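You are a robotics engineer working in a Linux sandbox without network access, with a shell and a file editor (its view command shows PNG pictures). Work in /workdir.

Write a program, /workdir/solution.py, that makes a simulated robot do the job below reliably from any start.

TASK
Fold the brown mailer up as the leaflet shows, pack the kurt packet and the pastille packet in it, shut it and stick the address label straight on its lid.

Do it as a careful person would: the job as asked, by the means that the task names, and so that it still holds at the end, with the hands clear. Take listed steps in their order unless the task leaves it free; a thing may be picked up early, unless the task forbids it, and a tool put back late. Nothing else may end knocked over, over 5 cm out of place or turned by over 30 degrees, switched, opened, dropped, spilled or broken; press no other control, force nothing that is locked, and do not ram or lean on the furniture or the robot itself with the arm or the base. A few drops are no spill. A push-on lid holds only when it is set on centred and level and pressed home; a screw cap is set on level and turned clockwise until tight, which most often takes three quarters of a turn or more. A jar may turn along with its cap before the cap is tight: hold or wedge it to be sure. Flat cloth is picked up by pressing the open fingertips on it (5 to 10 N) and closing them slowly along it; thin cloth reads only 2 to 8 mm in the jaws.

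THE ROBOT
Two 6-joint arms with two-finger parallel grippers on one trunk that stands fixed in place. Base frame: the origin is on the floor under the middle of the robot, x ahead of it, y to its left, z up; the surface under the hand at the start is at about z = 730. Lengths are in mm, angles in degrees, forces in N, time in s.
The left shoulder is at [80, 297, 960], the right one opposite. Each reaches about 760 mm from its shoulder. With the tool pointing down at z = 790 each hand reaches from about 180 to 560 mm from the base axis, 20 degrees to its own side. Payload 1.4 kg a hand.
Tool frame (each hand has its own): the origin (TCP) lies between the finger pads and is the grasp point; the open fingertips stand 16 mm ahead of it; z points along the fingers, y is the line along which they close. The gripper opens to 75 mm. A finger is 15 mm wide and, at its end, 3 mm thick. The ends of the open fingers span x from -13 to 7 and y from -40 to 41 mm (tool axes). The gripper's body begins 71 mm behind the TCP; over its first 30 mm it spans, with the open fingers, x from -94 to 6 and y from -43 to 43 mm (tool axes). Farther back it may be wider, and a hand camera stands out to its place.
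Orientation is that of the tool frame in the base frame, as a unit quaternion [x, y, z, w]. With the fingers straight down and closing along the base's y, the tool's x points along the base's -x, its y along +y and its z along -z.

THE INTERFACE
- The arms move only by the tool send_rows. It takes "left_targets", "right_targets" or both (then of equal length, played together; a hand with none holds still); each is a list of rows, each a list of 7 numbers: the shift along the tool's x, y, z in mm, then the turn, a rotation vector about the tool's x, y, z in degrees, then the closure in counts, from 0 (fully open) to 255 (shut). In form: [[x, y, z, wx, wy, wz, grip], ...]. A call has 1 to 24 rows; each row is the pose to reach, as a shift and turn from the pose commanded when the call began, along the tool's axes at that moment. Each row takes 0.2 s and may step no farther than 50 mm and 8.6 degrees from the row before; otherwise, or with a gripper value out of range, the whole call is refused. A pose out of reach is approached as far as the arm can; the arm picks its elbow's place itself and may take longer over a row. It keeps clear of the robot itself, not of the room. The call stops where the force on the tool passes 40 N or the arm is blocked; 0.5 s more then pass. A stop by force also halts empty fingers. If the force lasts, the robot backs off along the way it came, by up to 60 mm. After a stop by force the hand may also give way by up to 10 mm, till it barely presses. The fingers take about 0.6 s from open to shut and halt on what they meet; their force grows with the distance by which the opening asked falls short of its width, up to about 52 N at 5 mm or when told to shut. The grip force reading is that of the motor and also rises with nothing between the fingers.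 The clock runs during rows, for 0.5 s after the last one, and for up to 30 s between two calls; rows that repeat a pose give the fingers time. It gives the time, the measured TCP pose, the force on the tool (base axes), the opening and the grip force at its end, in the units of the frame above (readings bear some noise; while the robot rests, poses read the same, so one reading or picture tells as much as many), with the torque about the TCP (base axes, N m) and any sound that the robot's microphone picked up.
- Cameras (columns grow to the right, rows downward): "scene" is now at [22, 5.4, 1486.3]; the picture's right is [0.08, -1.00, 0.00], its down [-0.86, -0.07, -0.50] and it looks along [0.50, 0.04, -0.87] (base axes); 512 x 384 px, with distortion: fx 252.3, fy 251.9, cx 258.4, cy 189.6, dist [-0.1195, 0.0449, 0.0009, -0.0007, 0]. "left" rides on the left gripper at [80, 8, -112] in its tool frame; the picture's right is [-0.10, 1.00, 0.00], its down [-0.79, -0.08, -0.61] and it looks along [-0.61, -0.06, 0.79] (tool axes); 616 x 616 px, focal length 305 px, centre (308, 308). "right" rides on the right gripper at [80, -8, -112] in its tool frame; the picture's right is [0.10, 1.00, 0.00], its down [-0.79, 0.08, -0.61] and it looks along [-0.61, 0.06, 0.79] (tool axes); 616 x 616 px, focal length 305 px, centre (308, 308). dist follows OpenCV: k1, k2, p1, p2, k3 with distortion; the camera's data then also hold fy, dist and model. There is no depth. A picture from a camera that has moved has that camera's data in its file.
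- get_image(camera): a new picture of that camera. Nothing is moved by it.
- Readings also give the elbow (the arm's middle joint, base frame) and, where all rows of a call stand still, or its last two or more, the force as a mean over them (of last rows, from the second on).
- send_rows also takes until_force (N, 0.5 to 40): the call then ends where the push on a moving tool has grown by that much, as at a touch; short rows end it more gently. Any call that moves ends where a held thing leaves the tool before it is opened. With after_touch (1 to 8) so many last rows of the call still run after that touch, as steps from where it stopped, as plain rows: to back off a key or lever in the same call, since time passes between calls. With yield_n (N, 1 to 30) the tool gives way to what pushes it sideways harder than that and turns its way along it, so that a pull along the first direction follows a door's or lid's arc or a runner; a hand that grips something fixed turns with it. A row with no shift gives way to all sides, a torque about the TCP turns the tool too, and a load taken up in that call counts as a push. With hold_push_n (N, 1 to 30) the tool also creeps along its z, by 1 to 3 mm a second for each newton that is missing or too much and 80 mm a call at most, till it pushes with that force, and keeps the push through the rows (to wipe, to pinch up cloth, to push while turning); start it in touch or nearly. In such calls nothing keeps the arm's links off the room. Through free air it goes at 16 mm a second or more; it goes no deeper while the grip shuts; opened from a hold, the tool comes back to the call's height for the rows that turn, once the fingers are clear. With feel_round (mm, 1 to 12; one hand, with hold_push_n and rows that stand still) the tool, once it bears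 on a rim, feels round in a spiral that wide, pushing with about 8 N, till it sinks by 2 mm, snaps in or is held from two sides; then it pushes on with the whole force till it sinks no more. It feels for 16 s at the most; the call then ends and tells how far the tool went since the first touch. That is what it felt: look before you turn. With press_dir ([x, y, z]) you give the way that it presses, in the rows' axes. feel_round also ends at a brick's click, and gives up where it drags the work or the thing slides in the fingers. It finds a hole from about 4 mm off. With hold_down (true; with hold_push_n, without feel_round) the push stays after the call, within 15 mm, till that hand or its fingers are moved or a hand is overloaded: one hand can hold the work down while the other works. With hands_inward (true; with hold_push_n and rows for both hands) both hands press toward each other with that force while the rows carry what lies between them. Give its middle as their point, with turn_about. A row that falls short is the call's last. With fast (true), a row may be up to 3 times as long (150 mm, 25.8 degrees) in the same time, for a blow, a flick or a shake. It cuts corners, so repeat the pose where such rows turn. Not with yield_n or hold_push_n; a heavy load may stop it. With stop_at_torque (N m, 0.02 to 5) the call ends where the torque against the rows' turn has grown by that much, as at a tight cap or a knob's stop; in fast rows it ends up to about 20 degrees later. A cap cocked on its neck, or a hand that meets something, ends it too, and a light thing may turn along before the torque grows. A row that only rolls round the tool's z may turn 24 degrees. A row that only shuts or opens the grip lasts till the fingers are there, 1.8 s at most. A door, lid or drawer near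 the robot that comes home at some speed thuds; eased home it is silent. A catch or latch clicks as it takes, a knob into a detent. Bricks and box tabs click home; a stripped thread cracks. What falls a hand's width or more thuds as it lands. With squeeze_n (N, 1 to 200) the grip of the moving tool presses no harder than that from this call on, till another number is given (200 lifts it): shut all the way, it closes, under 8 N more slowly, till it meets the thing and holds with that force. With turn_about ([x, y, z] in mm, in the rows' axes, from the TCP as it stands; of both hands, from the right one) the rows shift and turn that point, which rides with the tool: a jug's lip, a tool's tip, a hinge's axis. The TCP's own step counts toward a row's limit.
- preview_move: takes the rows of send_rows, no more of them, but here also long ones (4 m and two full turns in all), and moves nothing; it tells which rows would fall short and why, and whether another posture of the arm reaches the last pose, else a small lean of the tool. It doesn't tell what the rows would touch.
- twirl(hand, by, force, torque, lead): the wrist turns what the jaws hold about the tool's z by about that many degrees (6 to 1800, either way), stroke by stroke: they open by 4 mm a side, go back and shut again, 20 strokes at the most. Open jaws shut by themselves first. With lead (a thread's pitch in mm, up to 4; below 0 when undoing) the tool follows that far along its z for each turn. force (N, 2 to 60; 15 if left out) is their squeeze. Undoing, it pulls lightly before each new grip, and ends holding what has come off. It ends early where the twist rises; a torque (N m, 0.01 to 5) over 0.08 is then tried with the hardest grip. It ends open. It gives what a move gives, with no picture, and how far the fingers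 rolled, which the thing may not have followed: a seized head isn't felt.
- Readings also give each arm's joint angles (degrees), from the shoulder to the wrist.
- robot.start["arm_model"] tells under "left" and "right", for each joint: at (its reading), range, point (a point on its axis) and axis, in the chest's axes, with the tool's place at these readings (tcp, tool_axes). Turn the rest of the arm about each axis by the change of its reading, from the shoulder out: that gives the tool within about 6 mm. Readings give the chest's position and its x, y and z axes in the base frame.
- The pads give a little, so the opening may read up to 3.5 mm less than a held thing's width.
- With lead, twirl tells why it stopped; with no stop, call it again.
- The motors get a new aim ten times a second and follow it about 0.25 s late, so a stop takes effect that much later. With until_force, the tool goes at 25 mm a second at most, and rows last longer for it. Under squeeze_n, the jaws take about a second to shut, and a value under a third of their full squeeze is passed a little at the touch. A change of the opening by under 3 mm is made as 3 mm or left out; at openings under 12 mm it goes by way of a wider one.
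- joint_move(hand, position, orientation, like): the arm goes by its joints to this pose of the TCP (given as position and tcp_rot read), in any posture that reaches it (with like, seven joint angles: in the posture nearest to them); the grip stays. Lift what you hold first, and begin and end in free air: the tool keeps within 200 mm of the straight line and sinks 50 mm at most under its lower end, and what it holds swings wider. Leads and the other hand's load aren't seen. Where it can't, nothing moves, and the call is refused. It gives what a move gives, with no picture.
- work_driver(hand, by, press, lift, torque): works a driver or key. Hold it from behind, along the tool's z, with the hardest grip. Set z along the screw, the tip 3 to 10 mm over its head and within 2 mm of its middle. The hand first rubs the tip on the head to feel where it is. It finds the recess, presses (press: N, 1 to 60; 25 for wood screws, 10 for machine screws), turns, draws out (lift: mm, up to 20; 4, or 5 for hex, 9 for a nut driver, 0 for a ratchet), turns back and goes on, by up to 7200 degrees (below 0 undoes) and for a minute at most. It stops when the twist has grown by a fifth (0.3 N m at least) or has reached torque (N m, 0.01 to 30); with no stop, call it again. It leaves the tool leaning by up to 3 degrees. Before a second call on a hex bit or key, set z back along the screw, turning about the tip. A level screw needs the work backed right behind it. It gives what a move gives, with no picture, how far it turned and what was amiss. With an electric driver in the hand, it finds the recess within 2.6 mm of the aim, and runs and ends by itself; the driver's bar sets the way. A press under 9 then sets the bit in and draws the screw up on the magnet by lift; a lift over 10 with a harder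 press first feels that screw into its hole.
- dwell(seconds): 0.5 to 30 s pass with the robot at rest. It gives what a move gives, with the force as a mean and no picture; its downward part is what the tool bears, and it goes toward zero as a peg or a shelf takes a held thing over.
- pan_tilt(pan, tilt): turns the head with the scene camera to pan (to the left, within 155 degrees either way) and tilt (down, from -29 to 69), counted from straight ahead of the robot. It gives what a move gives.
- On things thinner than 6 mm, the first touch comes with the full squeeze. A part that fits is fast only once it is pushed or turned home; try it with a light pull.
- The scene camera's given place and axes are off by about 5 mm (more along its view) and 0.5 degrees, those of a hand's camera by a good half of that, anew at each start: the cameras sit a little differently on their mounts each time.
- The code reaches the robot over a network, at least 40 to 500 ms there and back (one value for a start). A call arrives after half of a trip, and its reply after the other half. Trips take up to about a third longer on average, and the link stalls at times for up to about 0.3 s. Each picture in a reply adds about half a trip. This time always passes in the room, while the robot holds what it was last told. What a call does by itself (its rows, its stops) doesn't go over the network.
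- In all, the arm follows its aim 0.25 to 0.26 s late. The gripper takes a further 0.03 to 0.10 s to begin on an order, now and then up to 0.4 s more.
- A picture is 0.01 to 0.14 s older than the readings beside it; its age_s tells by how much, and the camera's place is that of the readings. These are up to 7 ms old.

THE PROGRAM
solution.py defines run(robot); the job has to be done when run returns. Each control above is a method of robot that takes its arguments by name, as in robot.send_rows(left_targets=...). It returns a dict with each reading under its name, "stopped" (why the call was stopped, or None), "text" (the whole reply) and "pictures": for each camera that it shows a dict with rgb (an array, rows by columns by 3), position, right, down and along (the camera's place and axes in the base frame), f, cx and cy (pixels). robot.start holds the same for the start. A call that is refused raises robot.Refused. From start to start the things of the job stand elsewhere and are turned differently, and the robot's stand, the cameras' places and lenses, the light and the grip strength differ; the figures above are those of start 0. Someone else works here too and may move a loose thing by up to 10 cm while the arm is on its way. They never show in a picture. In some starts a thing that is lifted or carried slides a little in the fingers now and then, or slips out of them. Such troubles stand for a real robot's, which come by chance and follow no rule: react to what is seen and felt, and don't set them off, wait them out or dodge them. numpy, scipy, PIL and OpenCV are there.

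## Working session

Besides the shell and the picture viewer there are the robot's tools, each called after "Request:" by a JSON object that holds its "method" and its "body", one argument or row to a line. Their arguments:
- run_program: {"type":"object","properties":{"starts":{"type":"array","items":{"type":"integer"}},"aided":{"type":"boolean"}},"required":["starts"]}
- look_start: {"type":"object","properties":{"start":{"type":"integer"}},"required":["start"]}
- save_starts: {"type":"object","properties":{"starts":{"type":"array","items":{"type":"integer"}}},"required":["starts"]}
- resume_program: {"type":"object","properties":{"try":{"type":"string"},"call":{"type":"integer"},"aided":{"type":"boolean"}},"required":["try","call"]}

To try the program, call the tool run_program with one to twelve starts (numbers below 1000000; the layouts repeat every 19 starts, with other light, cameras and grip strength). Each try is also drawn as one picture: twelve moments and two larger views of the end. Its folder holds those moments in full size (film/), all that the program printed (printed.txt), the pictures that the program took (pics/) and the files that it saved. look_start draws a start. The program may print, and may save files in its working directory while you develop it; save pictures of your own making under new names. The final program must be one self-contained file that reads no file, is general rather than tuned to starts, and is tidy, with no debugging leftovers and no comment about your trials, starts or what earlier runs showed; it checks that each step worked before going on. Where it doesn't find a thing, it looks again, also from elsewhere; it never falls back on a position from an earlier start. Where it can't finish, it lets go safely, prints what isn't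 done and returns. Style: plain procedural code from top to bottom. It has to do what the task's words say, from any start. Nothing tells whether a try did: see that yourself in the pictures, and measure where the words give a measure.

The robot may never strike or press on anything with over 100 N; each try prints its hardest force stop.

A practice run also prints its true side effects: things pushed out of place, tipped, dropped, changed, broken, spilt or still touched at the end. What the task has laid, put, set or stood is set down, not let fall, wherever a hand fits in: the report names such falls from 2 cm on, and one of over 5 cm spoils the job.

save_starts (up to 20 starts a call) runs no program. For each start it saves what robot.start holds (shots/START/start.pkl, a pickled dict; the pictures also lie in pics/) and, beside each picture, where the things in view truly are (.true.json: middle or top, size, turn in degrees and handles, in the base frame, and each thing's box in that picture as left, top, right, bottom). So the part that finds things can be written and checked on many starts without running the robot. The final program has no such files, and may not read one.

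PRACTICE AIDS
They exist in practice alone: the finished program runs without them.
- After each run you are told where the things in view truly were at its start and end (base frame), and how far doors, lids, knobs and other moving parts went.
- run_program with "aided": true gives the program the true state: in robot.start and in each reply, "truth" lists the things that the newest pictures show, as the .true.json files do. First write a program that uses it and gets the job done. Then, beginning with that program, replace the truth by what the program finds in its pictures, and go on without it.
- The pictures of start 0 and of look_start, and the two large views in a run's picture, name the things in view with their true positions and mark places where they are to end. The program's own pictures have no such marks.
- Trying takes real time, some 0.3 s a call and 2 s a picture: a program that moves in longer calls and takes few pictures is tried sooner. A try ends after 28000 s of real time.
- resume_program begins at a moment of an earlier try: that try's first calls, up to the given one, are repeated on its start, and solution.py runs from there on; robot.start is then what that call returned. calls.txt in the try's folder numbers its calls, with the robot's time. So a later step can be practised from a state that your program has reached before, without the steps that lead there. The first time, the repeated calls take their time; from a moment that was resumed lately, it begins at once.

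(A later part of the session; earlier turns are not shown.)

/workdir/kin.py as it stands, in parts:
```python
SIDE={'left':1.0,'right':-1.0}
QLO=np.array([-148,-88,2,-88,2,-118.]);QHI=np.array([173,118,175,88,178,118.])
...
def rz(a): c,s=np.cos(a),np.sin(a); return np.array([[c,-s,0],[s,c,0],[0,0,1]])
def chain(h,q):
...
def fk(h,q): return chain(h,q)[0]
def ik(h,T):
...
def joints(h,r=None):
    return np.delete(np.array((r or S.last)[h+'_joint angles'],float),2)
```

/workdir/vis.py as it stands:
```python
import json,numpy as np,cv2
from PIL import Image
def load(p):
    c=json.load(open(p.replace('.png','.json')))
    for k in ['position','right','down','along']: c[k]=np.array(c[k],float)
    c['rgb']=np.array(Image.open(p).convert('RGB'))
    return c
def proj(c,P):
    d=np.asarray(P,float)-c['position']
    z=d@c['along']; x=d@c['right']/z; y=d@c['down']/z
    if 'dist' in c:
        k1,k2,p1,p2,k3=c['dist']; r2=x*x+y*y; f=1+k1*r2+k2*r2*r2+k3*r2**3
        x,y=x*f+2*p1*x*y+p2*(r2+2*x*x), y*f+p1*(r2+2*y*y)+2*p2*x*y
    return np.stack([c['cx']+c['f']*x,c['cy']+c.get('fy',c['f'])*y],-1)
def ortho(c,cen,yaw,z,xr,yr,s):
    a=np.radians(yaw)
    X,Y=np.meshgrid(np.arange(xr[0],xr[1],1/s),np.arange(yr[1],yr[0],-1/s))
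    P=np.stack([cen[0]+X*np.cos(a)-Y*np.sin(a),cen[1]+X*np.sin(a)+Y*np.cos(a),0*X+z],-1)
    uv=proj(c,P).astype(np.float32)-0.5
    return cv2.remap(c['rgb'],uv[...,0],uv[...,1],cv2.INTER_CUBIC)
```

```bash
cd /workdir && cat > /tmp/t.py <<'EOF'
import sys;sys.path.insert(0,'/workdir')
from vis import *
from scipy.optimize import least_squares
from scipy.spatial.transform import Rotation as Rot
from scipy.ndimage import map_coordinates
segs=[((12,-126.3),(120,-126.3)),((155,-108),(155,-68)),((170,-60),(228,-60)),((230.3,-58),(230.3,-50)),((230.3,-18),(230.3,18)),((228,60),(170,60)),((155,68),(155,108)),((141,190),(141,222)),((83,256),(83,285)),((60,308),(0,308))]
P=[];N=[]
for a,b in segs:
    a=np.array(a,float);b=np.array(b,float);d=(b-a)/np.linalg.norm(b-a)
    for t in np.linspace(0,1,int(np.linalg.norm(b-a)/5)+1):
        for s in(1,-1):
            P.append((a+t*(b-a))*[s,1]);N.append(np.array([d[1],-d[0]])*[s,1])
P=np.array(P);N=np.array(N)
a=np.radians(-131.6);R2=np.array([[np.cos(a),-np.sin(a)],[np.sin(a),np.cos(a)]])
W=lambda p:np.c_[p@R2.T+[418,52],np.full(len(p),732.0)]
def adj(c,x):
    c=dict(c);R=Rot.from_rotvec(x[:3],degrees=True).as_matrix()
    for k in['right','down','along']:c[k]=R@c[k]
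    c['position']=c['position']+x[3:];return c
outs=[]
for n in ['032_right','020_right','010_left','014_left']:
    c=load(f'runs/003_start0/pics/{n}.png');f=cv2.GaussianBlur(c['rgb'].astype(np.float32),(0,0),0.8)+8
    b=np.log(f[...,0]/f[...,2]);dark=f.sum(2)<330*0.75
    x=np.zeros(6)
    for rng in(30,20,10,5,3):
        cc=adj(c,x);u=proj(cc,W(P));t=proj(cc,W(P+N[:,::-1]*[1,-1]))-u;t/=np.linalg.norm(t,axis=1)[:,None];nn=t[:,::-1]*[1,-1];nn*=np.sign(((proj(cc,W(P+N))-u)*nn).sum(1))[:,None]
        s=np.arange(-rng,rng+.1,.25);Q=u[:,None]+s[None,:,None]*nn[:,None]-.5
        g=lambda im,o:map_coordinates(im,[Q[...,1]+o*nn[:,1:],Q[...,0]+o*nn[:,:1]],order=1,mode='constant')
        G=(g(b,-1)-g(b,1))*(g(dark*1.,3)<.1)*(g(b,3)>0.05);k=G.argmax(1);ok=G.max(1)>.12;tg=u+s[k][:,None]*nn
        r=least_squares(lambda x:np.r_[((proj(adj(c,x),W(P))-tg)*nn).sum(1)[ok],x[:3]/5,x[3:]/10],x,loss='cauchy',f_scale=max(rng/6,.7));x=r.x
    print(n,np.round(x,1),ok.sum(),np.median(np.abs(r.fun)))
    outs.append(ortho(adj(c,x),[418,52],-131.6,732,(-240,240),(-140,320),4))
o=outs[0][:,960:].copy();o2=outs[2][:,960:].copy();o3=outs[1][:,960:].copy()
O=np.hstack([o,o3[:,:]])
for k in (0,960):
  for x in range(0,240,10):
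    for y in range(-140,320,10): cv2.circle(O,(k+x*4,(320-y)*4),2 if x%50==0 and y%50==0 else 1,(0,0,255) if x%50 or y%50 else (255,0,0),-1)
Image.fromarray(O).save('v/a.png')
EOF
python3 /tmp/t.py
```

```text
032_right [-0.7  3.2 -4.9  9.7  6.7  0.9] 141 0.2521985855393164
020_right [-1.5  3.  -5.  11.   5.  -0.4] 96 0.2536452724197057
010_left [-1.7 -1.5 -2.3  1.9  7.7 -1.2] 147 0.2392048841703861
014_left [-1.6 -0.7 -2.2 -0.2  5.2 -0.7] 84 0.34410513906303364
```

View /workdir/v/a.png

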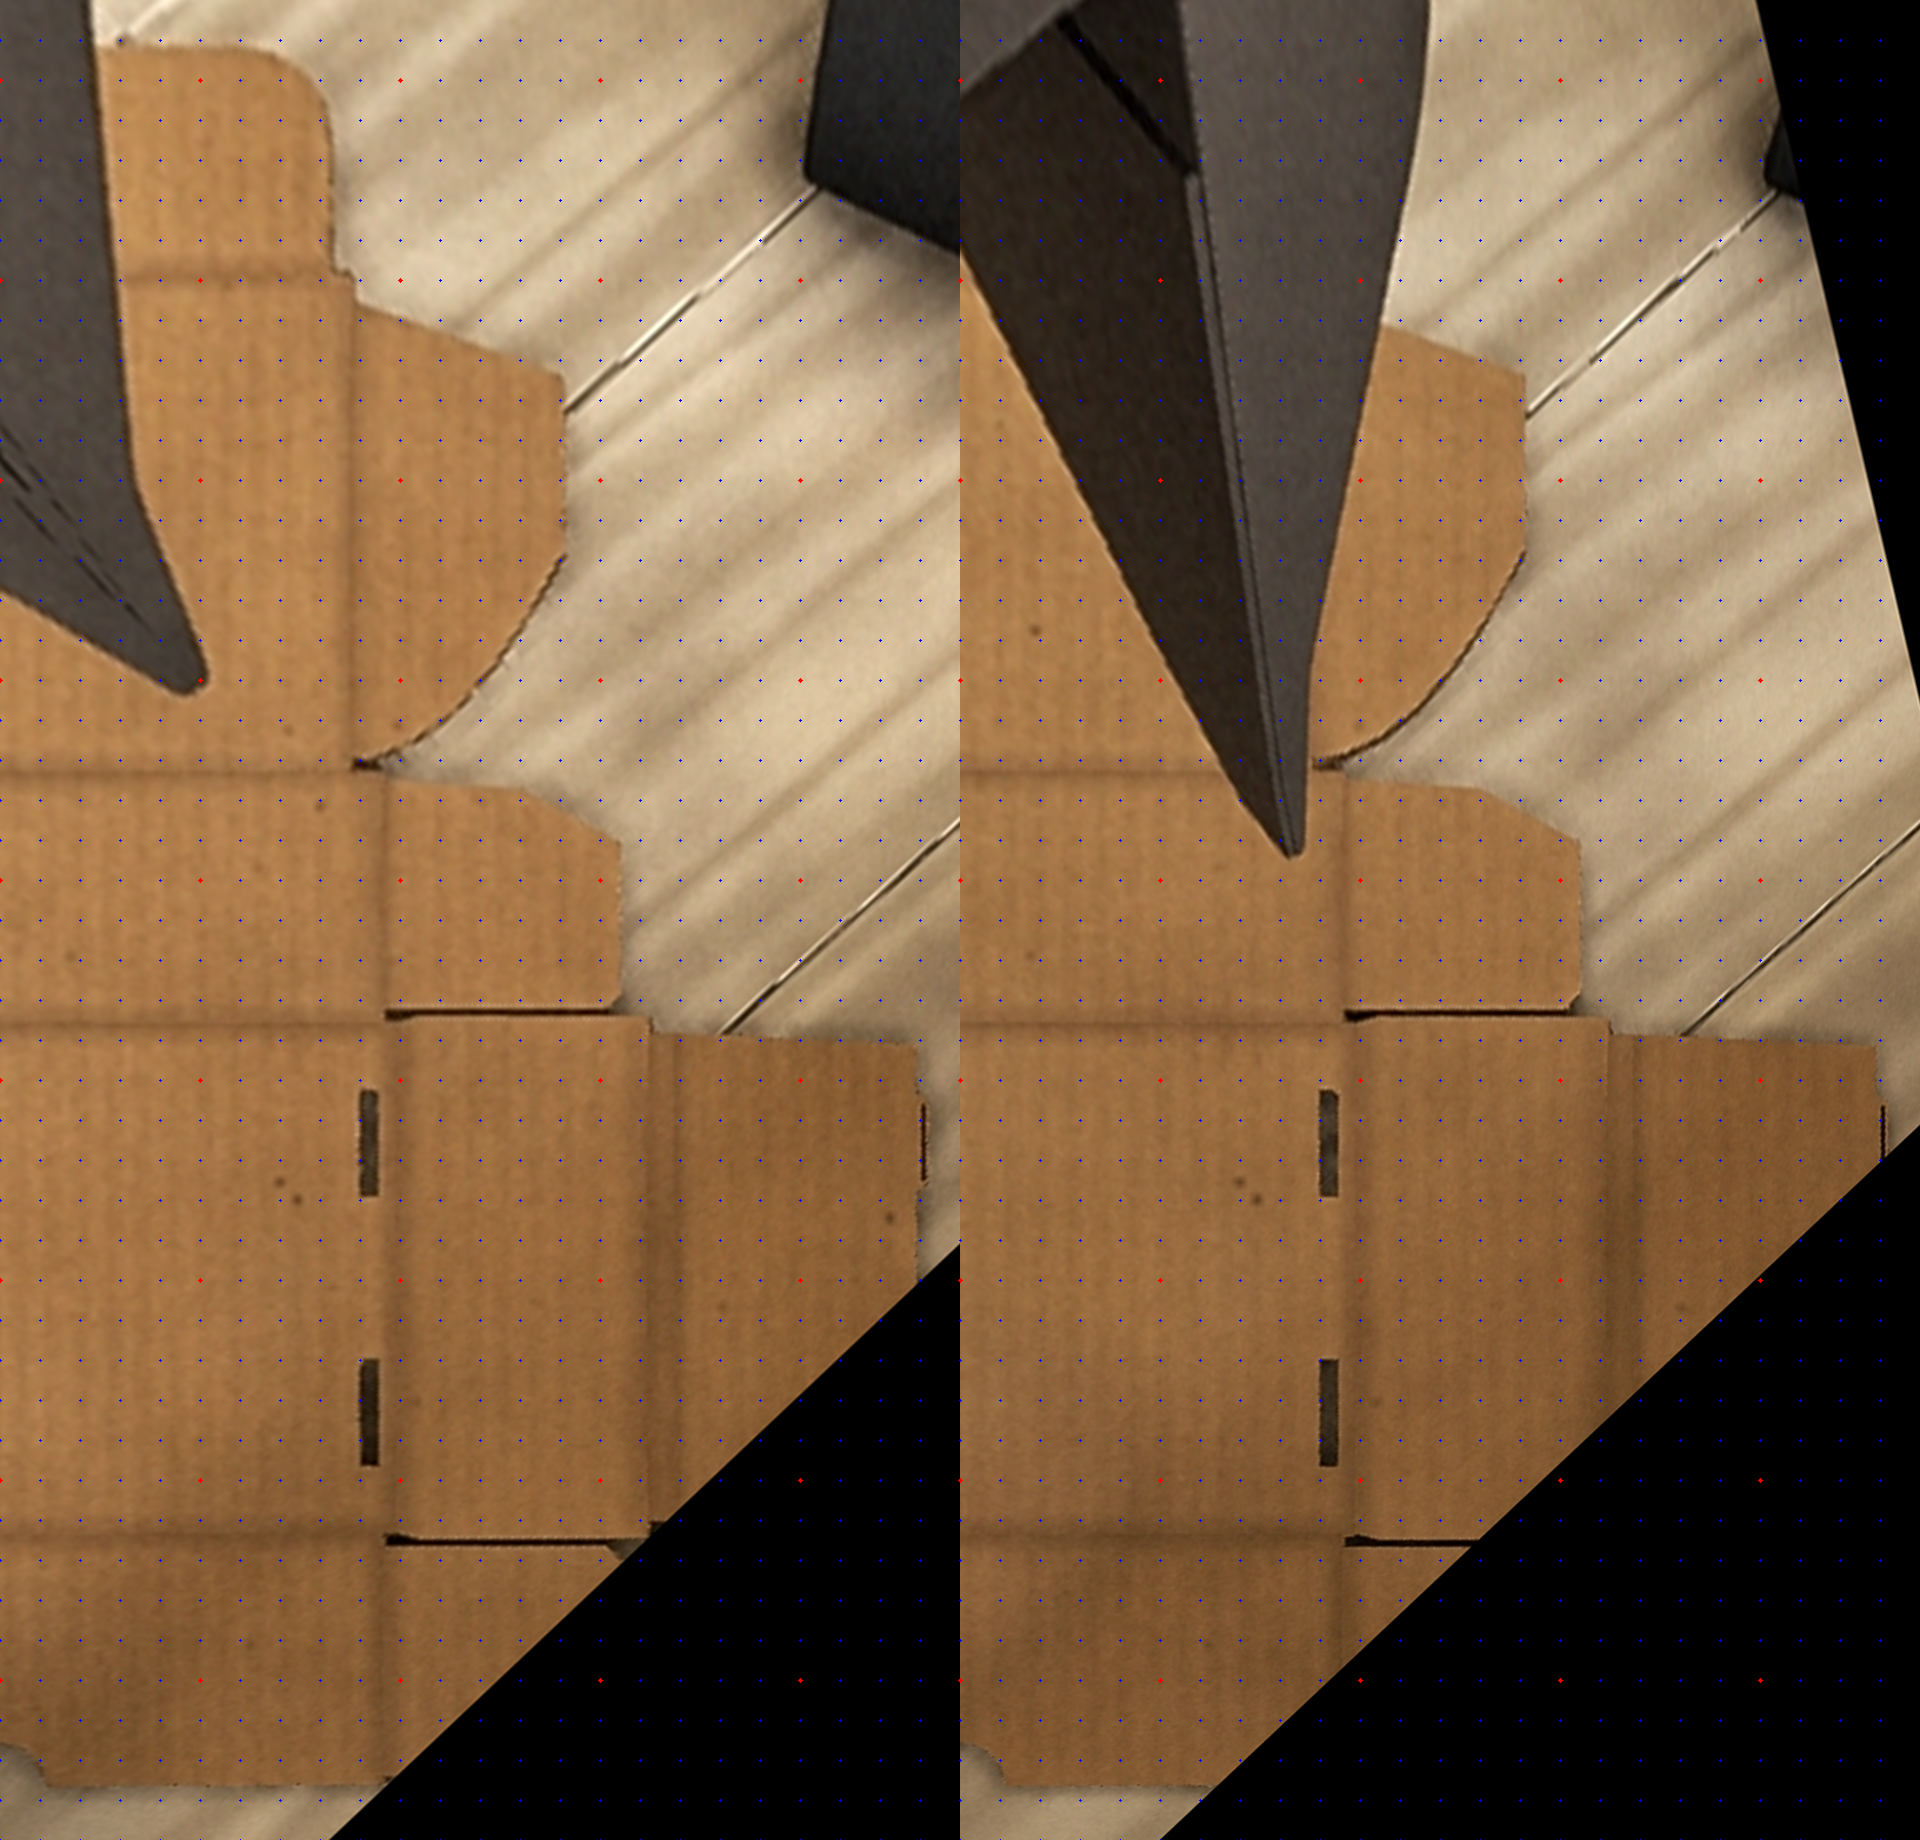

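Request:
{"method": "save_starts", "body": {
  "starts": [29,48,67,86,105,124]
}}

```text
shots/29: start.pkl, pics/000_scene.true.json, pics/000_right.true.json, pics/000_left.true.json
shots/48: start.pkl, pics/000_scene.true.json, pics/000_right.true.json, pics/000_left.true.json
shots/67: start.pkl, pics/000_scene.true.json, pics/000_right.true.json, pics/000_left.true.json
shots/86: start.pkl, pics/000_scene.true.json, pics/000_right.true.json, pics/000_left.true.json
shots/105: start.pkl, pics/000_scene.true.json, pics/000_right.true.json, pics/000_left.true.json
shots/124: start.pkl, pics/000_scene.true.json, pics/000_right.true.json, pics/000_left.true.json
```

```bash
cd /workdir && python3 -c "
import json,pickle
for s in [10,29,48,67,86,105,124]:
    T={}
    for c in ['scene','left','right']:
        for t in json.load(open(f'shots/{s}/pics/000_{c}.true.json'))['things']: T[t['name']]=t
    d=pickle.load(open(f'shots/{s}/start.pkl','rb'))
    print(s, d['left_position'],d['right_position'],d['pictures']['scene']['f'],d['pictures']['left']['f'],[(t.get('centre'),t['yaw']) for n,t in T.items() if n in('brown mailer','kurt packet','address label')])
"
```

```text
10 [203.3, 519.5, 973.7] [271.9, -16.7, 944.0] 258.0 304.6 [([356.0, 103.0, 731.0], -91.0), ([402.0, 444.0, 740.0], -34.0), ([439.0, -247.0, 805.0], -73.0)]
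29 [346.4, 308.6, 943.3] [269.1, 3.4, 944.5] 237.5 304.6 [([356.0, 103.0, 731.0], -91.0), ([402.0, 444.0, 740.0], -34.0), ([439.0, -247.0, 805.0], -73.0)]
48 [358.5, 267.9, 967.2] [268.8, -2.6, 944.6] 238.1 304.6 [([356.0, 103.0, 731.0], -91.0), ([402.0, 444.0, 740.0], -34.0), ([439.0, -247.0, 805.0], -73.0)]
67 [304.8, 248.7, 982.6] [270.9, -0.9, 971.4] 239.5 304.6 [([356.0, 103.0, 731.0], -91.0), ([402.0, 444.0, 740.0], -34.0), ([439.0, -247.0, 805.0], -73.0)]
86 [203.1, 519.4, 1008.4] [270.9, -1.7, 944.6] 222.0 304.6 [([356.0, 103.0, 731.0], -91.0), ([402.0, 444.0, 740.0], -34.0), ([439.0, -247.0, 805.0], -73.0)]
105 [279.0, 281.1, 1019.8] [268.4, -49.3, 965.8] 290.3 304.6 [([356.0, 103.0, 731.0], -91.0), ([402.0, 444.0, 740.0], -34.0), ([439.0, -247.0, 805.0], -73.0)]
124 [312.4, 241.8, 942.9] [271.2, -43.9, 942.8] 264.6 304.6 [([356.0, 103.0, 731.0], -91.0), ([402.0, 444.0, 740.0], -34.0), ([439.0, -247.0, 805.0], -73.0)]
```

```bash
cd /workdir && cat > lib1.py <<'EOF'
import numpy as np, pickle, time
from scipy.spatial.transform import Rotation as Rot
from types import SimpleNamespace
np.set_printoptions(precision=1,suppress=True,linewidth=200)
S=SimpleNamespace()
def unit(v):
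    v=np.array(v,float); return v/np.linalg.norm(v)
def pose(p,R):
    T=np.eye(4);T[:3,:3]=R;T[:3,3]=p;return T
EOF
cat kin.py >> lib1.py
cat >> lib1.py <<'EOF'
PLAY=np.array([0.45,1.15,1.0,1.1,1.1,1.1]);KP=np.array([80,80,80,10,10,10.])
TIP=np.array([4.,0,16])
LOG=[]
def log(*a):
    LOG.append(' '.join(str(x) for x in a)); open('log.txt','a').write(LOG[-1]+'\n')
def read(h):
    r=S.last
    return pose(r[h+'_position'],Rot.from_quat(r[h+'_tcp_rot']).as_matrix())
def tip(h):
    T=fk(h,joints(h));return T[:3,3]+T[:3,:3]@TIP
def at_tip(p,R): return pose(np.array(p,float)-R@TIP,R)
def sync(h):
    S.cmd[h]=fk(h,joints(h));S.aim[h]=joints(h);S.lead[h]=np.zeros(6);S.force[h]=np.zeros(3)
def init(robot):
    S.robot=robot;S.last=robot.start
    S.cmd={};S.aim={};S.lead={};S.force={}
    for h in SIDE: sync(h)
    S.grip={'left':0,'right':0}
def rows_between(h,qa,qb,step,turn):
    A,B=fk(h,qa),fk(h,qb)
    rv=Rot.from_matrix(A[:3,:3].T@B[:3,:3]).as_rotvec()
    n=max(1,int(np.ceil(max(np.linalg.norm(B[:3,3]-A[:3,3])/step,np.degrees(np.linalg.norm(rv))/turn)-1e-6)))
    pa,pb=A[:3,3]+A[:3,:3]@TIP,B[:3,3]+B[:3,:3]@TIP
    return [ik(h,at_tip(pa+(pb-pa)*i/n,A[:3,:3]@Rot.from_rotvec(rv*i/n).as_matrix())) for i in range(1,n+1)]
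def way(p,R,F=(0,0,0),grip=None,step=30,turn=5.5,hold=0):
    return SimpleNamespace(p=np.array(p,float),R=R,F=np.array(F,float),grip=grip,step=step,turn=turn,hold=hold)
def plan(h,ways):
    out=[];q=S.aim[h];F0=S.force[h];lead=S.lead[h].copy();g=S.grip[h]
    for w in ways:
        qb=ik(h,at_tip(w.p,w.R))
        if (qb<QLO).any() or (qb>QHI).any() or np.linalg.norm(fk(h,qb)[:3,3]-at_tip(w.p,w.R)[:3,3])>1: log('OUT OF REACH',h,w.p,qb)
        qs=rows_between(h,q,qb,w.step,w.turn);n=len(qs);qs+=[qb]*w.hold
        if w.grip is not None:g=w.grip
        for i,qk in enumerate(qs):
            F=F0+(w.F-F0)*min(1,(i+1)/n)
            lead=np.clip(lead+6*(qk-q),-PLAY,PLAY);q=qk
            T,P,A=chain(h,q)
            tau=np.cross(A,(T[:3,3]+T[:3,:3]@TIP-P)/1000)@F
            out.append((fk(h,q+lead+np.degrees(tau/KP)),g,q,lead,F))
        F0=w.F
    return out
def go(fast=False,opts={},**hands):
    seqs={h:plan(h,w if isinstance(w,list) else [w]) for h,w in hands.items()}
    n=max(len(s) for s in seqs.values())
    for s in seqs.values(): s+=[s[-1]]*(n-len(s))
    k=3 if fast else 1
    prev={h:S.cmd[h] for h in seqs};full={h:[] for h in seqs}
    for i in range(n):
        m=1
        for h,s in seqs.items():
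            D=np.linalg.inv(prev[h])@s[i][0]
            m=max(m,int(np.ceil(max(np.linalg.norm(D[:3,3])/(49*k),np.degrees(Rot.from_matrix(D[:3,:3]).magnitude())/(8.4*k)))))
        for h,s in seqs.items():
            A,B=prev[h],s[i][0];rv=Rot.from_matrix(A[:3,:3].T@B[:3,:3]).as_rotvec()
            full[h]+=[(pose(A[:3,3]+(B[:3,3]-A[:3,3])*j/m,A[:3,:3]@Rot.from_rotvec(rv*j/m).as_matrix()),)+s[i][1:] for j in range(1,m+1)]
            prev[h]=B
    n=len(full[h])
    for i in range(0,n,24):
        a={}
        for h,s in full.items():
            Ci=np.linalg.inv(S.cmd[h])
            a[h+'_targets']=[[float(v) for v in np.r_[(Ci@r[0])[:3,3],Rot.from_matrix((Ci@r[0])[:3,:3]).as_rotvec(degrees=True)]]+[int(r[1])] for r in s[i:i+24]]
        if fast:a['fast']=True
        S.last=S.robot.send_rows(**a,**opts)
        for h,s in full.items(): S.cmd[h],S.grip[h],S.aim[h],S.lead[h],S.force[h]=s[i:i+24][-1]
        if S.last['stopped']:
            log('STOP',S.last['stopped'])
            for h in seqs: sync(h)
            return False
        extra=[l for l in S.last['text'].split('\n') if not l.startswith(('time_s','left','right','chest','head'))]
        if extra: log('TEXT',extra)
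    return True
def tool(z,y):
    z=unit(z);y=np.array(y,float);y=unit(y-z*(y@z))
    return np.column_stack([np.cross(y,z),y,z])
DOWN=tool([0,0,-1],[0,1,0])
def truth():
    return {t['name'].replace('brown mailer ',''):t for t in S.last.get('truth',[])}
def snap(c):
    r=S.robot.get_image(camera=c);S.last=dict(S.last,truth=r.get('truth',[]));return r['pictures'][c]
def M(p): return S.M[:3,:3]@np.array(p,float)+S.M[:3,3]
def Md(d): return S.M[:3,:3]@np.array(d,float)
def true_frame():
    m=truth()['brown mailer'];S.M=pose([m['centre'][0],m['centre'][1],730],rz(np.radians(m['yaw'])))
def rep(h,tag=''):
    t=truth();m=t.get('brown mailer',{})
    log(tag,h[0],'t',S.last['time_s'],'tip',S.M[:3,:3].T@(tip(h)-S.M[:3,3]),'dq',joints(h)-S.aim[h],m.get('centre'),m.get('yaw'),m.get('tilt'),{''.join(w[0] for w in k.split()):round(v['now']) for k,v in t.items() if abs(v.get('now',0))>1})
EOF
cat > exp.py <<'EOF'
def lean_tool(d,lean,flip=1):
    d=np.array(d,float);a=np.radians(lean)
    return tool(Md(-d*np.sin(a)+[0,0,-np.cos(a)]),Md(d)*flip)
def fold(h,hinge,d,L,lean,flip,over,angles,tag):
    hinge=np.array(hinge,float);d=np.array(d,float);R=lean_tool(d,lean,flip);up=np.array([0,0,1.])
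    go(**{h:[way(M(hinge+d*(L+12)+up*40),R,grip=255),way(M(hinge+d*(L+12)+up*1),R,F=[0,0,-3],step=15,hold=1)]});rep(h,tag+' down')
    go(**{h:[way(M(hinge+d*(L-over)+up*1),R,F=[0,0,-1],step=5,hold=1)]});rep(h,tag+' in')
    snap(h)
    a0=0
    for a1 in angles:
        ws=[]
        for a in np.radians(np.linspace(a0,a1,int((a1-a0)/7)+2)[1:]):
            ws.append(way(M(hinge+(L-over)*(d*np.cos(a)+up*np.sin(a))+up),R))
        go(**{h:ws});rep(h,tag+' arc %d'%a1);a0=a1
    snap('scene');snap(h);rep(h,'pic')
    go(**{h:[way(M(hinge+d*20+up*110),R)]});rep(h,tag+' off')
    S.last=S.robot.dwell(seconds=2);rep(h,'dwell')
def run(robot):
    init(robot);true_frame()
    V={258.0:0,237.5:1,238.1:2,239.5:3,222.0:4,290.3:5,264.6:6}[robot.start['pictures']['scene']['f']]
    lean,over=[(45,8),(20,8),(55,20),(35,14)][V]
    Rl=lean_tool([-1,0,0],25)
    go(left=way(M([-40,-20,80]),Rl,grip=255),right=way(M([100,-120,130]),DOWN,grip=255));rep('left');rep('right')
    snap('scene');log(list(truth()));snap('right');log(list(truth()));snap('left');log(list(truth()))
    go(left=way(M([-60,-20,3]),Rl,F=[0,0,-8],step=20,hold=1));rep('left')
    fold('right',[98,0,0],[1,0,0],131,lean,-1,over,[10,25,50,90],'side')
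    go(right=way(M([100,-130,130]),DOWN))
    fold('right',[45,-64,0],[0,-1,0],62,lean,-1,over,[15,40,90,125],'front')
    snap('scene');rep('right')
EOF
cat lib1.py exp.py > /tmp/t.py; cat >> /tmp/t.py <<'EOF'
S.M=pose([356,103,730],rz(np.radians(-91)))
for lean in (20,45,55):
  for fl in (1,-1):
    print(lean,fl,ik('right',at_tip(M([45,-138,0]),lean_tool([0,-1,0],lean,fl))),ik('right',at_tip(M([240,0,0]),lean_tool([1,0,0],lean,fl))),ik('left',at_tip(M([-60,0,0]),lean_tool([-1,0,0],25,fl))))
EOF
python3 /tmp/t.py
```

```text
20 1 [ 76.9  48.9  93.8  32.9 109.5 -12.9] [  22.7   25.7  140.2    5.7   71.8 -155. ] [  9.9  39.2 115.3  21.3  65.3   9.9]
20 -1 [ 73.3  34.5 122.7  17.2 109.2 163.3] [ 16.4  38.1 115.6  20.1  71.   18.5] [  13.3   26.8  140.9    6.6   65.6 -166.5]
45 1 [ 85.9  54.   96.   26.9 134.9  -4.3] [   8.2   34.8  144.8   -8.8   45.7 -167.1] [  9.9  39.2 115.3  21.3  65.3   9.9]
45 -1 [ 85.   41.7 125.    9.4 134.9 174.4] [  5.6  44.  119.4  10.1  45.4   9.3] [  13.3   26.8  140.9    6.6   65.6 -166.5]
55 1 [ 88.8  58.4  94.2  27.1 145.   -0.4] [   3.4   41.6  143.5  -11.4   35.2 -172.3] [  9.9  39.2 115.3  21.3  65.3   9.9]
55 -1 [ 88.7  47.1 123.1   9.5 145.  179.5] [  2.2  48.8 118.3   8.4  35.1   5.5] [  13.3   26.8  140.9    6.6   65.6 -166.5]
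```

```bash
cd /workdir && sed -i "s/\[0,-1,0\],62,lean,-1/[0,-1,0],62,lean,1/" exp.py && cat lib1.py exp.py > solution.py
```

```text
(no output)
```

Request:
{"method": "run_program", "body": {
  "starts": [10,29,48,67],
  "aided": true
}}

```text
start 10: the program ran to its end; ended at 40 s after 29 calls; force stops 3, the hardest at 42 N; side effects: none; picture: runs/007_start10/film.png
truly, at the start (base frame, mm): brown mailer middle [356.0, 103.0, 731.0], turned -91.0 degrees; kurt packet middle [402.0, 444.0, 740.0], turned -34.0 degrees; brown mailer inside top [360.0, 103.0, 733.0], turned -91.0 degrees; pastille packet middle [514.0, 293.0, 739.0], turned 78.0 degrees; address label middle [439.0, -247.0, 805.0], turned -73.0 degrees; brown mailer right front ear middle [259.0, -19.0, 731.0], turned to -0.0 degrees (shut 90.0, open 0.0); brown mailer right outer wall middle [353.0, -27.0, 731.0], turned to 0.0 degrees (shut 90.0, open 0.0); brown mailer right wall top middle [352.0, -62.0, 731.0], turned to 0.0 degrees (shut 90.0, open 0.0); brown mailer right inner wall middle [351.0, -96.0, 731.0], turned to 0.0 degrees (shut 90.0, open 0.0); brown mailer front wall middle [260.0, 105.0, 731.0], turned to 0.0 degrees (shut 90.0, open 0.0); brown mailer right back ear middle [447.0, -23.0, 731.0], turned to 0.0 degrees (shut 90.0, open 0.0); brown mailer back wall middle [451.0, 101.0, 731.0], turned to -0.0 degrees (shut 90.0, open 0.0); brown mailer left front ear middle [264.0, 228.0, 731.0], turned to -0.0 degrees (shut 90.0, open 0.0); brown mailer left outer wall middle [359.0, 233.0, 731.0], turned to 0.0 degrees (shut 90.0, open 0.0); brown mailer right lid wing middle [544.0, -12.0, 731.0], turned to 0.0 degrees (shut 90.0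, open 0.0); label feeder middle [470.0, -237.0, 767.0], turned -73.0 degrees
truly, at the end (base frame, mm): brown mailer middle [356.0, 102.0, 731.0], turned -91.0 degrees; kurt packet middle [402.0, 444.0, 740.0], turned -34.0 degrees; brown mailer inside top [360.0, 102.0, 733.0], turned -91.0 degrees; pastille packet middle [514.0, 293.0, 739.0], turned 78.0 degrees; address label middle [439.0, -247.0, 805.0], turned -73.0 degrees; brown mailer left outer wall middle [358.0, 232.0, 732.0], turned to 0.0 degrees (shut 90.0, open 0.0); brown mailer left front ear middle [264.0, 228.0, 732.0], turned to 0.0 degrees (shut 90.0, open 0.0); brown mailer left wall top middle [359.0, 267.0, 732.0], turned to -0.0 degrees (shut 90.0, open 0.0); brown mailer front wall middle [261.0, 104.0, 732.0], turned to 0.0 degrees (shut 90.0, open 0.0); brown mailer left inner wall middle [360.0, 302.0, 732.0], turned to -0.0 degrees (shut 90.0, open 0.0); brown mailer left back ear middle [453.0, 224.0, 732.0], turned to 0.0 degrees (shut 90.0, open 0.0); brown mailer back wall middle [451.0, 100.0, 731.0], turned to -0.0 degrees (shut 90.0, open 0.0); brown mailer right front ear middle [259.0, -19.0, 732.0], turned to 0.0 degrees (shut 90.0, open 0.0); brown mailer right outer wall middle [353.0, -28.0, 731.0], turned to -0.0 degrees (shut 90.0, open 0.0); brown mailer right wall top middle [352.0, -62.0, 731.0], turned to -0.0 degrees (shut 90.0, open 0.0); brown mailer right inner wall middle [352.0, -97.0, 731.0], turned to 0.0 degrees (shut 90.0, open 0.0)
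truly, parts that move: brown mailer right front ear turns from 90 (shut) to 0 (open) degrees: -0 at the start, -0 to -0 on the way, 0 at the end; brown mailer right outer wall turns from 90 (shut) to 0 (open) degrees: 0 at the start, 0 to 0 on the way, -0 at the end; brown mailer right wall top turns from 90 (shut) to 0 (open) degrees: 0 at the start, 0 to 0 on the way, -0 at the end; brown mailer right inner wall turns from 90 (shut) to 0 (open) degrees: 0 at the start, 0 to 0 on the way, 0 at the end; brown mailer front wall turns from 90 (shut) to 0 (open) degrees: 0 at the start, 0 to 0 on the way, 0 at the end; brown mailer right back ear turns from 90 (shut) to 0 (open) degrees: 0 at the start, 0 to 0 on the way, 0 at the end; brown mailer back wall turns from 90 (shut) to 0 (open) degrees: -0 at the start, -0 to -0 on the way, -0 at the end; brown mailer left front ear turns from 90 (shut) to 0 (open) degrees: -0 at the start, -0 to -0 on the way, 0 at the end

start 29: the program ran to its end; ended at 40 s after 29 calls; force stops 1, the hardest at 40 N; side effects: kp box is still touched; picture: runs/007_start29/film.png
truly, at the start (base frame, mm): brown mailer middle [356.0, 103.0, 731.0], turned -91.0 degrees; kurt packet middle [402.0, 444.0, 740.0], turned -34.0 degrees; brown mailer inside top [360.0, 103.0, 733.0], turned -91.0 degrees; pastille packet middle [514.0, 293.0, 739.0], turned 78.0 degrees; address label middle [439.0, -247.0, 805.0], turned -73.0 degrees; brown mailer left inner wall middle [360.0, 302.0, 731.0], turned to 0.0 degrees (shut 90.0, open 0.0); brown mailer right front ear middle [259.0, -19.0, 731.0], turned to -0.0 degrees (shut 90.0, open 0.0); brown mailer left wall top middle [359.0, 268.0, 731.0], turned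 to 0.0 degrees (shut 90.0, open 0.0); brown mailer left outer wall middle [359.0, 233.0, 731.0], turned to 0.0 degrees (shut 90.0, open 0.0); brown mailer right outer wall middle [353.0, -27.0, 731.0], turned to 0.0 degrees (shut 90.0, open 0.0); brown mailer front wall middle [260.0, 105.0, 731.0], turned to 0.0 degrees (shut 90.0, open 0.0); brown mailer right wall top middle [352.0, -62.0, 731.0], turned to 0.0 degrees (shut 90.0, open 0.0); brown mailer left front ear middle [264.0, 228.0, 731.0], turned to -0.0 degrees (shut 90.0, open 0.0); brown mailer right inner wall middle [351.0, -96.0, 731.0], turned to 0.0 degrees (shut 90.0, open 0.0); brown mailer left back ear middle [453.0, 224.0, 731.0], turned to 0.0 degrees (shut 90.0, open 0.0); brown mailer right back ear middle [447.0, -23.0, 731.0], turned to 0.0 degrees (shut 90.0, open 0.0)
truly, at the end (base frame, mm): brown mailer middle [356.0, 103.0, 731.0], turned -91.0 degrees; kurt packet middle [402.0, 444.0, 740.0], turned -34.0 degrees; brown mailer inside top [360.0, 102.0, 733.0], turned -91.0 degrees; pastille packet middle [514.0, 293.0, 739.0], turned 78.0 degrees; address label middle [439.0, -247.0, 805.0], turned -73.0 degrees; brown mailer left outer wall middle [359.0, 232.0, 732.0], turned to 0.0 degrees (shut 90.0, open 0.0); brown mailer left front ear middle [264.0, 228.0, 732.0], turned to 0.0 degrees (shut 90.0, open 0.0); brown mailer left wall top middle [359.0, 267.0, 732.0], turned to -0.0 degrees (shut 90.0, open 0.0); brown mailer front wall middle [261.0, 105.0, 732.0], turned to 0.0 degrees (shut 90.0, open 0.0); brown mailer left inner wall middle [360.0, 302.0, 732.0], turned to -0.0 degrees (shut 90.0, open 0.0); brown mailer left back ear middle [453.0, 224.0, 732.0],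 turned to 0.0 degrees (shut 90.0, open 0.0); brown mailer back wall middle [451.0, 100.0, 731.0], turned to -0.0 degrees (shut 90.0, open 0.0); brown mailer right front ear middle [259.0, -19.0, 732.0], turned to -0.0 degrees (shut 90.0, open 0.0); brown mailer right outer wall middle [353.0, -27.0, 732.0], turned to 0.0 degrees (shut 90.0, open 0.0); brown mailer right wall top middle [352.0, -62.0, 732.0], turned to -0.0 degrees (shut 90.0, open 0.0); brown mailer left lid wing middle [549.0, 209.0, 731.0], turned to 0.0 degrees (shut 90.0, open 0.0)
truly, parts that move: brown mailer left inner wall turns from 90 (shut) to 0 (open) degrees: 0 at the start, 0 to 0 on the way, -0 at the end; brown mailer right front ear turns from 90 (shut) to 0 (open) degrees: -0 at the start, -0 to -0 on the way, -0 at the end; brown mailer left wall top turns from 90 (shut) to 0 (open) degrees: 0 at the start, 0 to 0 on the way, -0 at the end; brown mailer left outer wall turns from 90 (shut) to 0 (open) degrees: 0 at the start, 0 to 0 on the way, 0 at the end; brown mailer right outer wall turns from 90 (shut) to 0 (open) degrees: 0 at the start, 0 to 0 on the way, 0 at the end; brown mailer front wall turns from 90 (shut) to 0 (open) degrees: 0 at the start, 0 to 0 on the way, 0 at the end; brown mailer right wall top turns from 90 (shut) to 0 (open) degrees: 0 at the start, 0 to 0 on the way, -0 at the end; brown mailer left front ear turns from 90 (shut) to 0 (open) degrees: -0 at the start, -0 to -0 on the way, 0 at the end

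start 48: the program ran to its end; ended at 40 s after 29 calls; force stops 4, the hardest at 53 N; side effects: none; picture: runs/007_start48/film.png
truly, at the start (base frame, mm): brown mailer middle [356.0, 103.0, 731.0], turned -91.0 degrees; kurt packet middle [402.0, 444.0, 740.0], turned -34.0 degrees; brown mailer inside top [360.0, 103.0, 733.0], turned -91.0 degrees; pastille packet middle [514.0, 293.0, 739.0], turned 78.0 degrees; address label middle [439.0, -247.0, 805.0], turned -73.0 degrees; brown mailer right front ear middle [259.0, -19.0, 731.0], turned to -0.0 degrees (shut 90.0, open 0.0); brown mailer right outer wall middle [353.0, -27.0, 731.0], turned to 0.0 degrees (shut 90.0, open 0.0); brown mailer left wall top middle [359.0, 268.0, 731.0], turned to 0.0 degrees (shut 90.0, open 0.0); brown mailer right wall top middle [352.0, -62.0, 731.0], turned to 0.0 degrees (shut 90.0, open 0.0); brown mailer front wall middle [260.0, 105.0, 731.0], turned to 0.0 degrees (shut 90.0, open 0.0); brown mailer left inner wall middle [360.0, 302.0, 731.0], turned to 0.0 degrees (shut 90.0, open 0.0); brown mailer left outer wall middle [359.0, 233.0, 731.0], turned to 0.0 degrees (shut 90.0, open 0.0); brown mailer right inner wall middle [351.0, -96.0, 731.0], turned to 0.0 degrees (shut 90.0, open 0.0); brown mailer left front ear middle [264.0, 228.0, 731.0], turned to -0.0 degrees (shut 90.0, open 0.0); brown mailer left back ear middle [453.0, 224.0, 731.0], turned to 0.0 degrees (shut 90.0, open 0.0); brown mailer right back ear middle [447.0, -23.0, 731.0], turned to 0.0 degrees (shut 90.0, open 0.0)
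truly, at the end (base frame, mm): brown mailer middle [356.0, 102.0, 731.0], turned -91.0 degrees; kurt packet middle [402.0, 444.0, 740.0], turned -34.0 degrees; brown mailer inside top [360.0, 102.0, 733.0], turned -91.0 degrees; pastille packet middle [514.0, 293.0, 739.0], turned 78.0 degrees; address label middle [439.0, -247.0, 805.0], turned -73.0 degrees; brown mailer left outer wall middle [358.0, 232.0, 732.0], turned to 0.0 degrees (shut 90.0, open 0.0); brown mailer left front ear middle [264.0, 228.0, 732.0], turned to 0.0 degrees (shut 90.0, open 0.0); brown mailer left wall top middle [359.0, 267.0, 732.0], turned to -0.0 degrees (shut 90.0, open 0.0); brown mailer front wall middle [261.0, 104.0, 732.0], turned to 0.0 degrees (shut 90.0, open 0.0); brown mailer left inner wall middle [360.0, 301.0, 732.0], turned to -0.0 degrees (shut 90.0, open 0.0); brown mailer left back ear middle [453.0, 224.0, 732.0], turned to 0.0 degrees (shut 90.0, open 0.0); brown mailer back wall middle [451.0, 100.0, 731.0], turned to -0.0 degrees (shut 90.0, open 0.0); brown mailer right front ear middle [259.0, -19.0, 732.0], turned to -0.0 degrees (shut 90.0, open 0.0); brown mailer right outer wall middle [353.0, -28.0, 732.0], turned to 0.0 degrees (shut 90.0, open 0.0); brown mailer right wall top middle [352.0, -63.0, 732.0], turned to -0.0 degrees (shut 90.0, open 0.0); brown mailer left lid wing middle [549.0, 209.0, 731.0], turned to 0.0 degrees (shut 90.0, open 0.0)
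truly, parts that move: brown mailer right front ear turns from 90 (shut) to 0 (open) degrees: -0 at the start, -0 to -0 on the way, -0 at the end; brown mailer right outer wall turns from 90 (shut) to 0 (open) degrees: 0 at the start, 0 to 0 on the way, 0 at the end; brown mailer left wall top turns from 90 (shut) to 0 (open) degrees: 0 at the start, 0 to 0 on the way, -0 at the end; brown mailer right wall top turns from 90 (shut) to 0 (open) degrees: 0 at the start, 0 to 0 on the way, -0 at the end; brown mailer front wall turns from 90 (shut) to 0 (open) degrees: 0 at the start, 0 to 0 on the way, 0 at the end; brown mailer left inner wall turns from 90 (shut) to 0 (open) degrees: 0 at the start, 0 to 0 on the way, -0 at the end; brown mailer left outer wall turns from 90 (shut) to 0 (open) degrees: 0 at the start, 0 to 0 on the way, 0 at the end; brown mailer right inner wall turns from 90 (shut) to 0 (open) degrees: 0 at the start, 0 to 0 on the way, -0 at the end

start 67: the program ran to its end; ended at 37 s after 29 calls; force stops 2, the hardest at 41 N; side effects: kp box is still touched; picture: runs/007_start67/film.png
truly, at the start (base frame, mm): brown mailer middle [356.0, 103.0, 731.0], turned -91.0 degrees; kurt packet middle [402.0, 444.0, 740.0], turned -34.0 degrees; brown mailer inside top [360.0, 103.0, 733.0], turned -91.0 degrees; pastille packet middle [514.0, 293.0, 739.0], turned 78.0 degrees; address label middle [439.0, -247.0, 805.0], turned -73.0 degrees; brown mailer right front ear middle [259.0, -19.0, 731.0], turned to -0.0 degrees (shut 90.0, open 0.0); brown mailer right outer wall middle [353.0, -27.0, 731.0], turned to 0.0 degrees (shut 90.0, open 0.0); brown mailer left front ear middle [264.0, 228.0, 731.0],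 turned to -0.0 degrees (shut 90.0, open 0.0); brown mailer left outer wall middle [359.0, 233.0, 731.0], turned to 0.0 degrees (shut 90.0, open 0.0); brown mailer left wall top middle [359.0, 268.0, 731.0], turned to 0.0 degrees (shut 90.0, open 0.0); brown mailer right wall top middle [352.0, -62.0, 731.0], turned to 0.0 degrees (shut 90.0, open 0.0); brown mailer front wall middle [260.0, 105.0, 731.0], turned to 0.0 degrees (shut 90.0, open 0.0); brown mailer left inner wall middle [360.0, 302.0, 731.0], turned to 0.0 degrees (shut 90.0, open 0.0); brown mailer right inner wall middle [351.0, -96.0, 731.0], turned to 0.0 degrees (shut 90.0, open 0.0); brown mailer left back ear middle [453.0, 224.0, 731.0], turned to 0.0 degrees (shut 90.0, open 0.0); brown mailer right back ear middle [447.0, -23.0, 731.0], turned to 0.0 degrees (shut 90.0, open 0.0)
truly, at the end (base frame, mm): brown mailer middle [356.0, 102.0, 731.0], turned -91.0 degrees; kurt packet middle [402.0, 444.0, 740.0], turned -34.0 degrees; brown mailer inside top [360.0, 102.0, 733.0], turned -91.0 degrees; pastille packet middle [514.0, 293.0, 739.0], turned 78.0 degrees; address label middle [439.0, -247.0, 805.0], turned -73.0 degrees; brown mailer left outer wall middle [358.0, 232.0, 732.0], turned to 0.0 degrees (shut 90.0, open 0.0); brown mailer left front ear middle [264.0, 228.0, 732.0], turned to 0.0 degrees (shut 90.0, open 0.0); brown mailer left wall top middle [359.0, 267.0, 732.0], turned to -0.0 degrees (shut 90.0, open 0.0); brown mailer front wall middle [260.0, 104.0, 732.0], turned to 0.0 degrees (shut 90.0, open 0.0); brown mailer left inner wall middle [360.0, 302.0, 732.0], turned to -0.0 degrees (shut 90.0, open 0.0); brown mailer left back ear middle [452.0, 224.0, 732.0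], turned to 0.0 degrees (shut 90.0, open 0.0); brown mailer back wall middle [451.0, 100.0, 731.0], turned to -0.0 degrees (shut 90.0, open 0.0); brown mailer right front ear middle [259.0, -19.0, 732.0], turned to 0.0 degrees (shut 90.0, open 0.0); brown mailer right outer wall middle [353.0, -28.0, 731.0], turned to -0.0 degrees (shut 90.0, open 0.0); brown mailer right wall top middle [352.0, -62.0, 731.0], turned to -0.0 degrees (shut 90.0, open 0.0); brown mailer left lid wing middle [549.0, 209.0, 731.0], turned to 0.0 degrees (shut 90.0, open 0.0)
truly, parts that move: brown mailer right front ear turns from 90 (shut) to 0 (open) degrees: -0 at the start, -0 to -0 on the way, 0 at the end; brown mailer right outer wall turns from 90 (shut) to 0 (open) degrees: 0 at the start, 0 to 0 on the way, -0 at the end; brown mailer left front ear turns from 90 (shut) to 0 (open) degrees: -0 at the start, -0 to -0 on the way, 0 at the end; brown mailer left outer wall turns from 90 (shut) to 0 (open) degrees: 0 at the start, 0 to 0 on the way, 0 at the end; brown mailer left wall top turns from 90 (shut) to 0 (open) degrees: 0 at the start, 0 to 0 on the way, -0 at the end; brown mailer right wall top turns from 90 (shut) to 0 (open) degrees: 0 at the start, 0 to 0 on the way, -0 at the end; brown mailer front wall turns from 90 (shut) to 0 (open) degrees: 0 at the start, 0 to 0 on the way, 0 at the end; brown mailer left inner wall turns from 90 (shut) to 0 (open) degrees: 0 at the start, 0 to 0 on the way, -0 at the end
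```

```bash
cd /workdir; for s in 10 29 48 67; do echo == $s; cat runs/006_start$s/log.txt | cut -c1-230; done
```

```text
== 10
== 29
== 48
== 67cat: runs/006_start10/log.txt: No such file or directory
cat: runs/006_start29/log.txt: No such file or directory
cat: runs/006_start48/log.txt: No such file or directory
cat: runs/006_start67/log.txt: No such file or directory
```

```bash
cd /workdir && cat runs/007_start10/log.txt | cut -c1-200; grep -h 'STOP\|REACH' runs/007_start{29,48,67}/log.txt | cut -c1-200
```

```text
 l t 3.6 tip [-40.3 -26.2  80.4] dq [ 0.4 -0.7  0.9  0.3  0.2 -0.1] [356.0, 103.0, 731.0] -91.0 0 {}
 r t 3.6 tip [  99.9 -121.8  127.9] dq [ 0.1  0.3  0.2 -0.  -0.2  0.5] [356.0, 103.0, 731.0] -91.0 0 {}
['brown mailer', 'kurt packet', 'inside', 'pastille packet', 'address label', 'left outer wall', 'front wall', 'left front ear', 'right front ear', 'left wall top', 'back wall', 'left back ear', 'left
['brown mailer', 'kurt packet', 'inside', 'pastille packet', 'address label', 'left outer wall', 'front wall', 'left front ear', 'right front ear', 'left wall top', 'back wall', 'left back ear', 'left
['brown mailer', 'kurt packet', 'inside', 'pastille packet', 'address label', 'left outer wall', 'front wall', 'left front ear', 'right front ear', 'left wall top', 'back wall', 'left back ear', 'left
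 l t 5.8 tip [-65.6 -30.9   1.2] dq [-0.7  0.4  0.5  1.7 -0.2 -1. ] [356.0, 103.0, 731.0] -91.0 0 {}
STOP stopped in row 13 (right hand): the force on the tool passed its limit at 42 N (the readings are from after the stop); the commanded pose is now the measured one
side down r t 9.1 tip [234.2 -11.9  57.4] dq [0. 0. 0. 0. 0. 0.] [356.0, 103.0, 731.0] -91.0 0 {}
STOP stopped in row 10 (right hand): the force on the tool passed its limit at 40 N (the readings are from after the stop); the commanded pose is now the measured one
side in r t 11.7 tip [230.6  -6.6  55.6] dq [0. 0. 0. 0. 0. 0.] [356.0, 103.0, 731.0] -91.0 0 {}
STOP stopped in row 3 (right hand): the force on the tool passed its limit at 40 N (the readings are from after the stop); the commanded pose is now the measured one
side arc 10 r t 13.4 tip [222.2   2.4  50.5] dq [0. 0. 0. 0. 0. 0.] [356.0, 102.0, 731.0] -91.0 0 {}
TEXT ['stops so far: 3, the hardest at 42 N']
side arc 25 r t 14.6 tip [209.3  -1.6  50.8] dq [ 0.   0.6 -0.2  0.4 -0.1  0.4] [356.0, 102.0, 731.0] -91.0 0 {}
TEXT ['stops so far: 3, the hardest at 42 N']
side arc 50 r t 16.0 tip [178.2  -0.7  92.6] dq [-0.1  0.6 -0.2  0.4 -0.  -0.1] [356.0, 102.0, 731.0] -91.0 0 {}
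TEXT ['stops so far: 3, the hardest at 42 N']
side arc 90 r t 17.9 tip [ 98.4  -3.3 120.6] dq [ 0.2  0.3  0.4 -0.1 -0.1  0.1] [356.0, 102.0, 731.0] -91.0 0 {}
pic r t 17.9 tip [ 98.4  -3.3 120.6] dq [ 0.2  0.3  0.4 -0.1 -0.1  0.1] [356.0, 102.0, 731.0] -91.0 0 {}
TEXT ['stops so far: 3, the hardest at 42 N']
side off r t 19.1 tip [121.9  -1.1 105. ] dq [-0.2  0.2  0.5  0.1  0.7  0.3] [356.0, 102.0, 731.0] -91.0 0 {}
dwell r t 21.7 tip [122.7  -1.7 104.5] dq [-0.3  0.2  0.7 -0.1  0.4 -0.5] [356.0, 102.0, 731.0] -91.0 0 {}
TEXT ['stops so far: 3, the hardest at 42 N']
TEXT ['stops so far: 3, the hardest at 42 N']
front down r t 27.0 tip [  66.6 -136.5   78.7] dq [-11.3 -12.6  -8.8  27.  -18.2  30.8] [356.0, 102.0, 731.0] -91.0 0 {}
TEXT ['stops so far: 3, the hardest at 42 N']
front in r t 28.6 tip [  86.3 -121.8   65.1] dq [-11.2 -12.4  -5.4  26.9 -17.8  31.2] [356.0, 102.0, 731.0] -91.0 0 {}
TEXT ['stops so far: 3, the hardest at 42 N']
front arc 15 r t 30.1 tip [  91.4 -117.7   82.9] dq [-11.6 -13.3  -4.9  26.6 -17.7  30.4] [356.0, 102.0, 731.0] -91.0 0 {}
TEXT ['stops so far: 3, the hardest at 42 N']
front arc 40 r t 31.5 tip [ 100.6 -106.    99.6] dq [-12.1 -13.3  -4.   25.9 -17.5  30. ] [356.0, 102.0, 731.0] -91.0 0 {}
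TEXT ['stops so far: 3, the hardest at 42 N']
front arc 90 r t 33.7 tip [123.2 -59.6 114.5] dq [-13.9 -14.9  -0.8  24.4 -16.   30.7] [356.0, 102.0, 731.0] -91.0 0 {}
TEXT ['stops so far: 3, the hardest at 42 N']
front arc 125 r t 35.6 tip [134.5 -37.6  98.5] dq [-13.3 -16.8   4.   22.2 -15.   31.5] [356.0, 102.0, 731.0] -91.0 0 {}
pic r t 35.6 tip [134.5 -37.6  98.5] dq [-13.3 -16.8   4.   22.2 -15.   31.5] [356.0, 102.0, 731.0] -91.0 0 {}
TEXT ['stops so far: 3, the hardest at 42 N']
front off r t 37.2 tip [132.  -66.4 171.9] dq [-15.6 -13.7  -3.   23.5 -15.1  28.4] [356.0, 102.0, 731.0] -91.0 0 {}
dwell r t 39.8 tip [136.7 -69.  172.6] dq [-15.6 -13.7  -3.   24.8 -15.1  28.8] [356.0, 102.0, 731.0] -91.0 0 {}
 r t 39.8 tip [136.7 -69.  172.6] dq [-15.6 -13.7  -3.   24.8 -15.1  28.8] [356.0, 102.0, 731.0] -91.0 0 {}
STOP stopped in row 4 (right hand): the force on the tool passed its limit at 40 N (the readings are from after the stop); the commanded pose is now the measured one
STOP stopped in row 14 (right hand): the force on the tool passed its limit at 45 N (the readings are from after the stop); the commanded pose is now the measured one
STOP stopped in row 12 (right hand): the force on the tool passed its limit at 46 N (the readings are from after the stop); the commanded pose is now the measured one
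STOP stopped in row 4 (right hand): the force on the tool passed its limit at 53 N (the readings are from after the stop); the commanded pose is now the measured one
STOP stopped in row 4 (right hand): the force on the tool passed its limit at 40 N (the readings are from after the stop); the commanded pose is now the measured one
STOP stopped in row 3 (right hand): the force on the tool passed its limit at 41 N (the readings are from after the stop); the commanded pose is now the measured one
STOP stopped in row 3 (right hand): the force on the tool passed its limit at 40 N (the readings are from after the stop); the commanded pose is now the measured one
```

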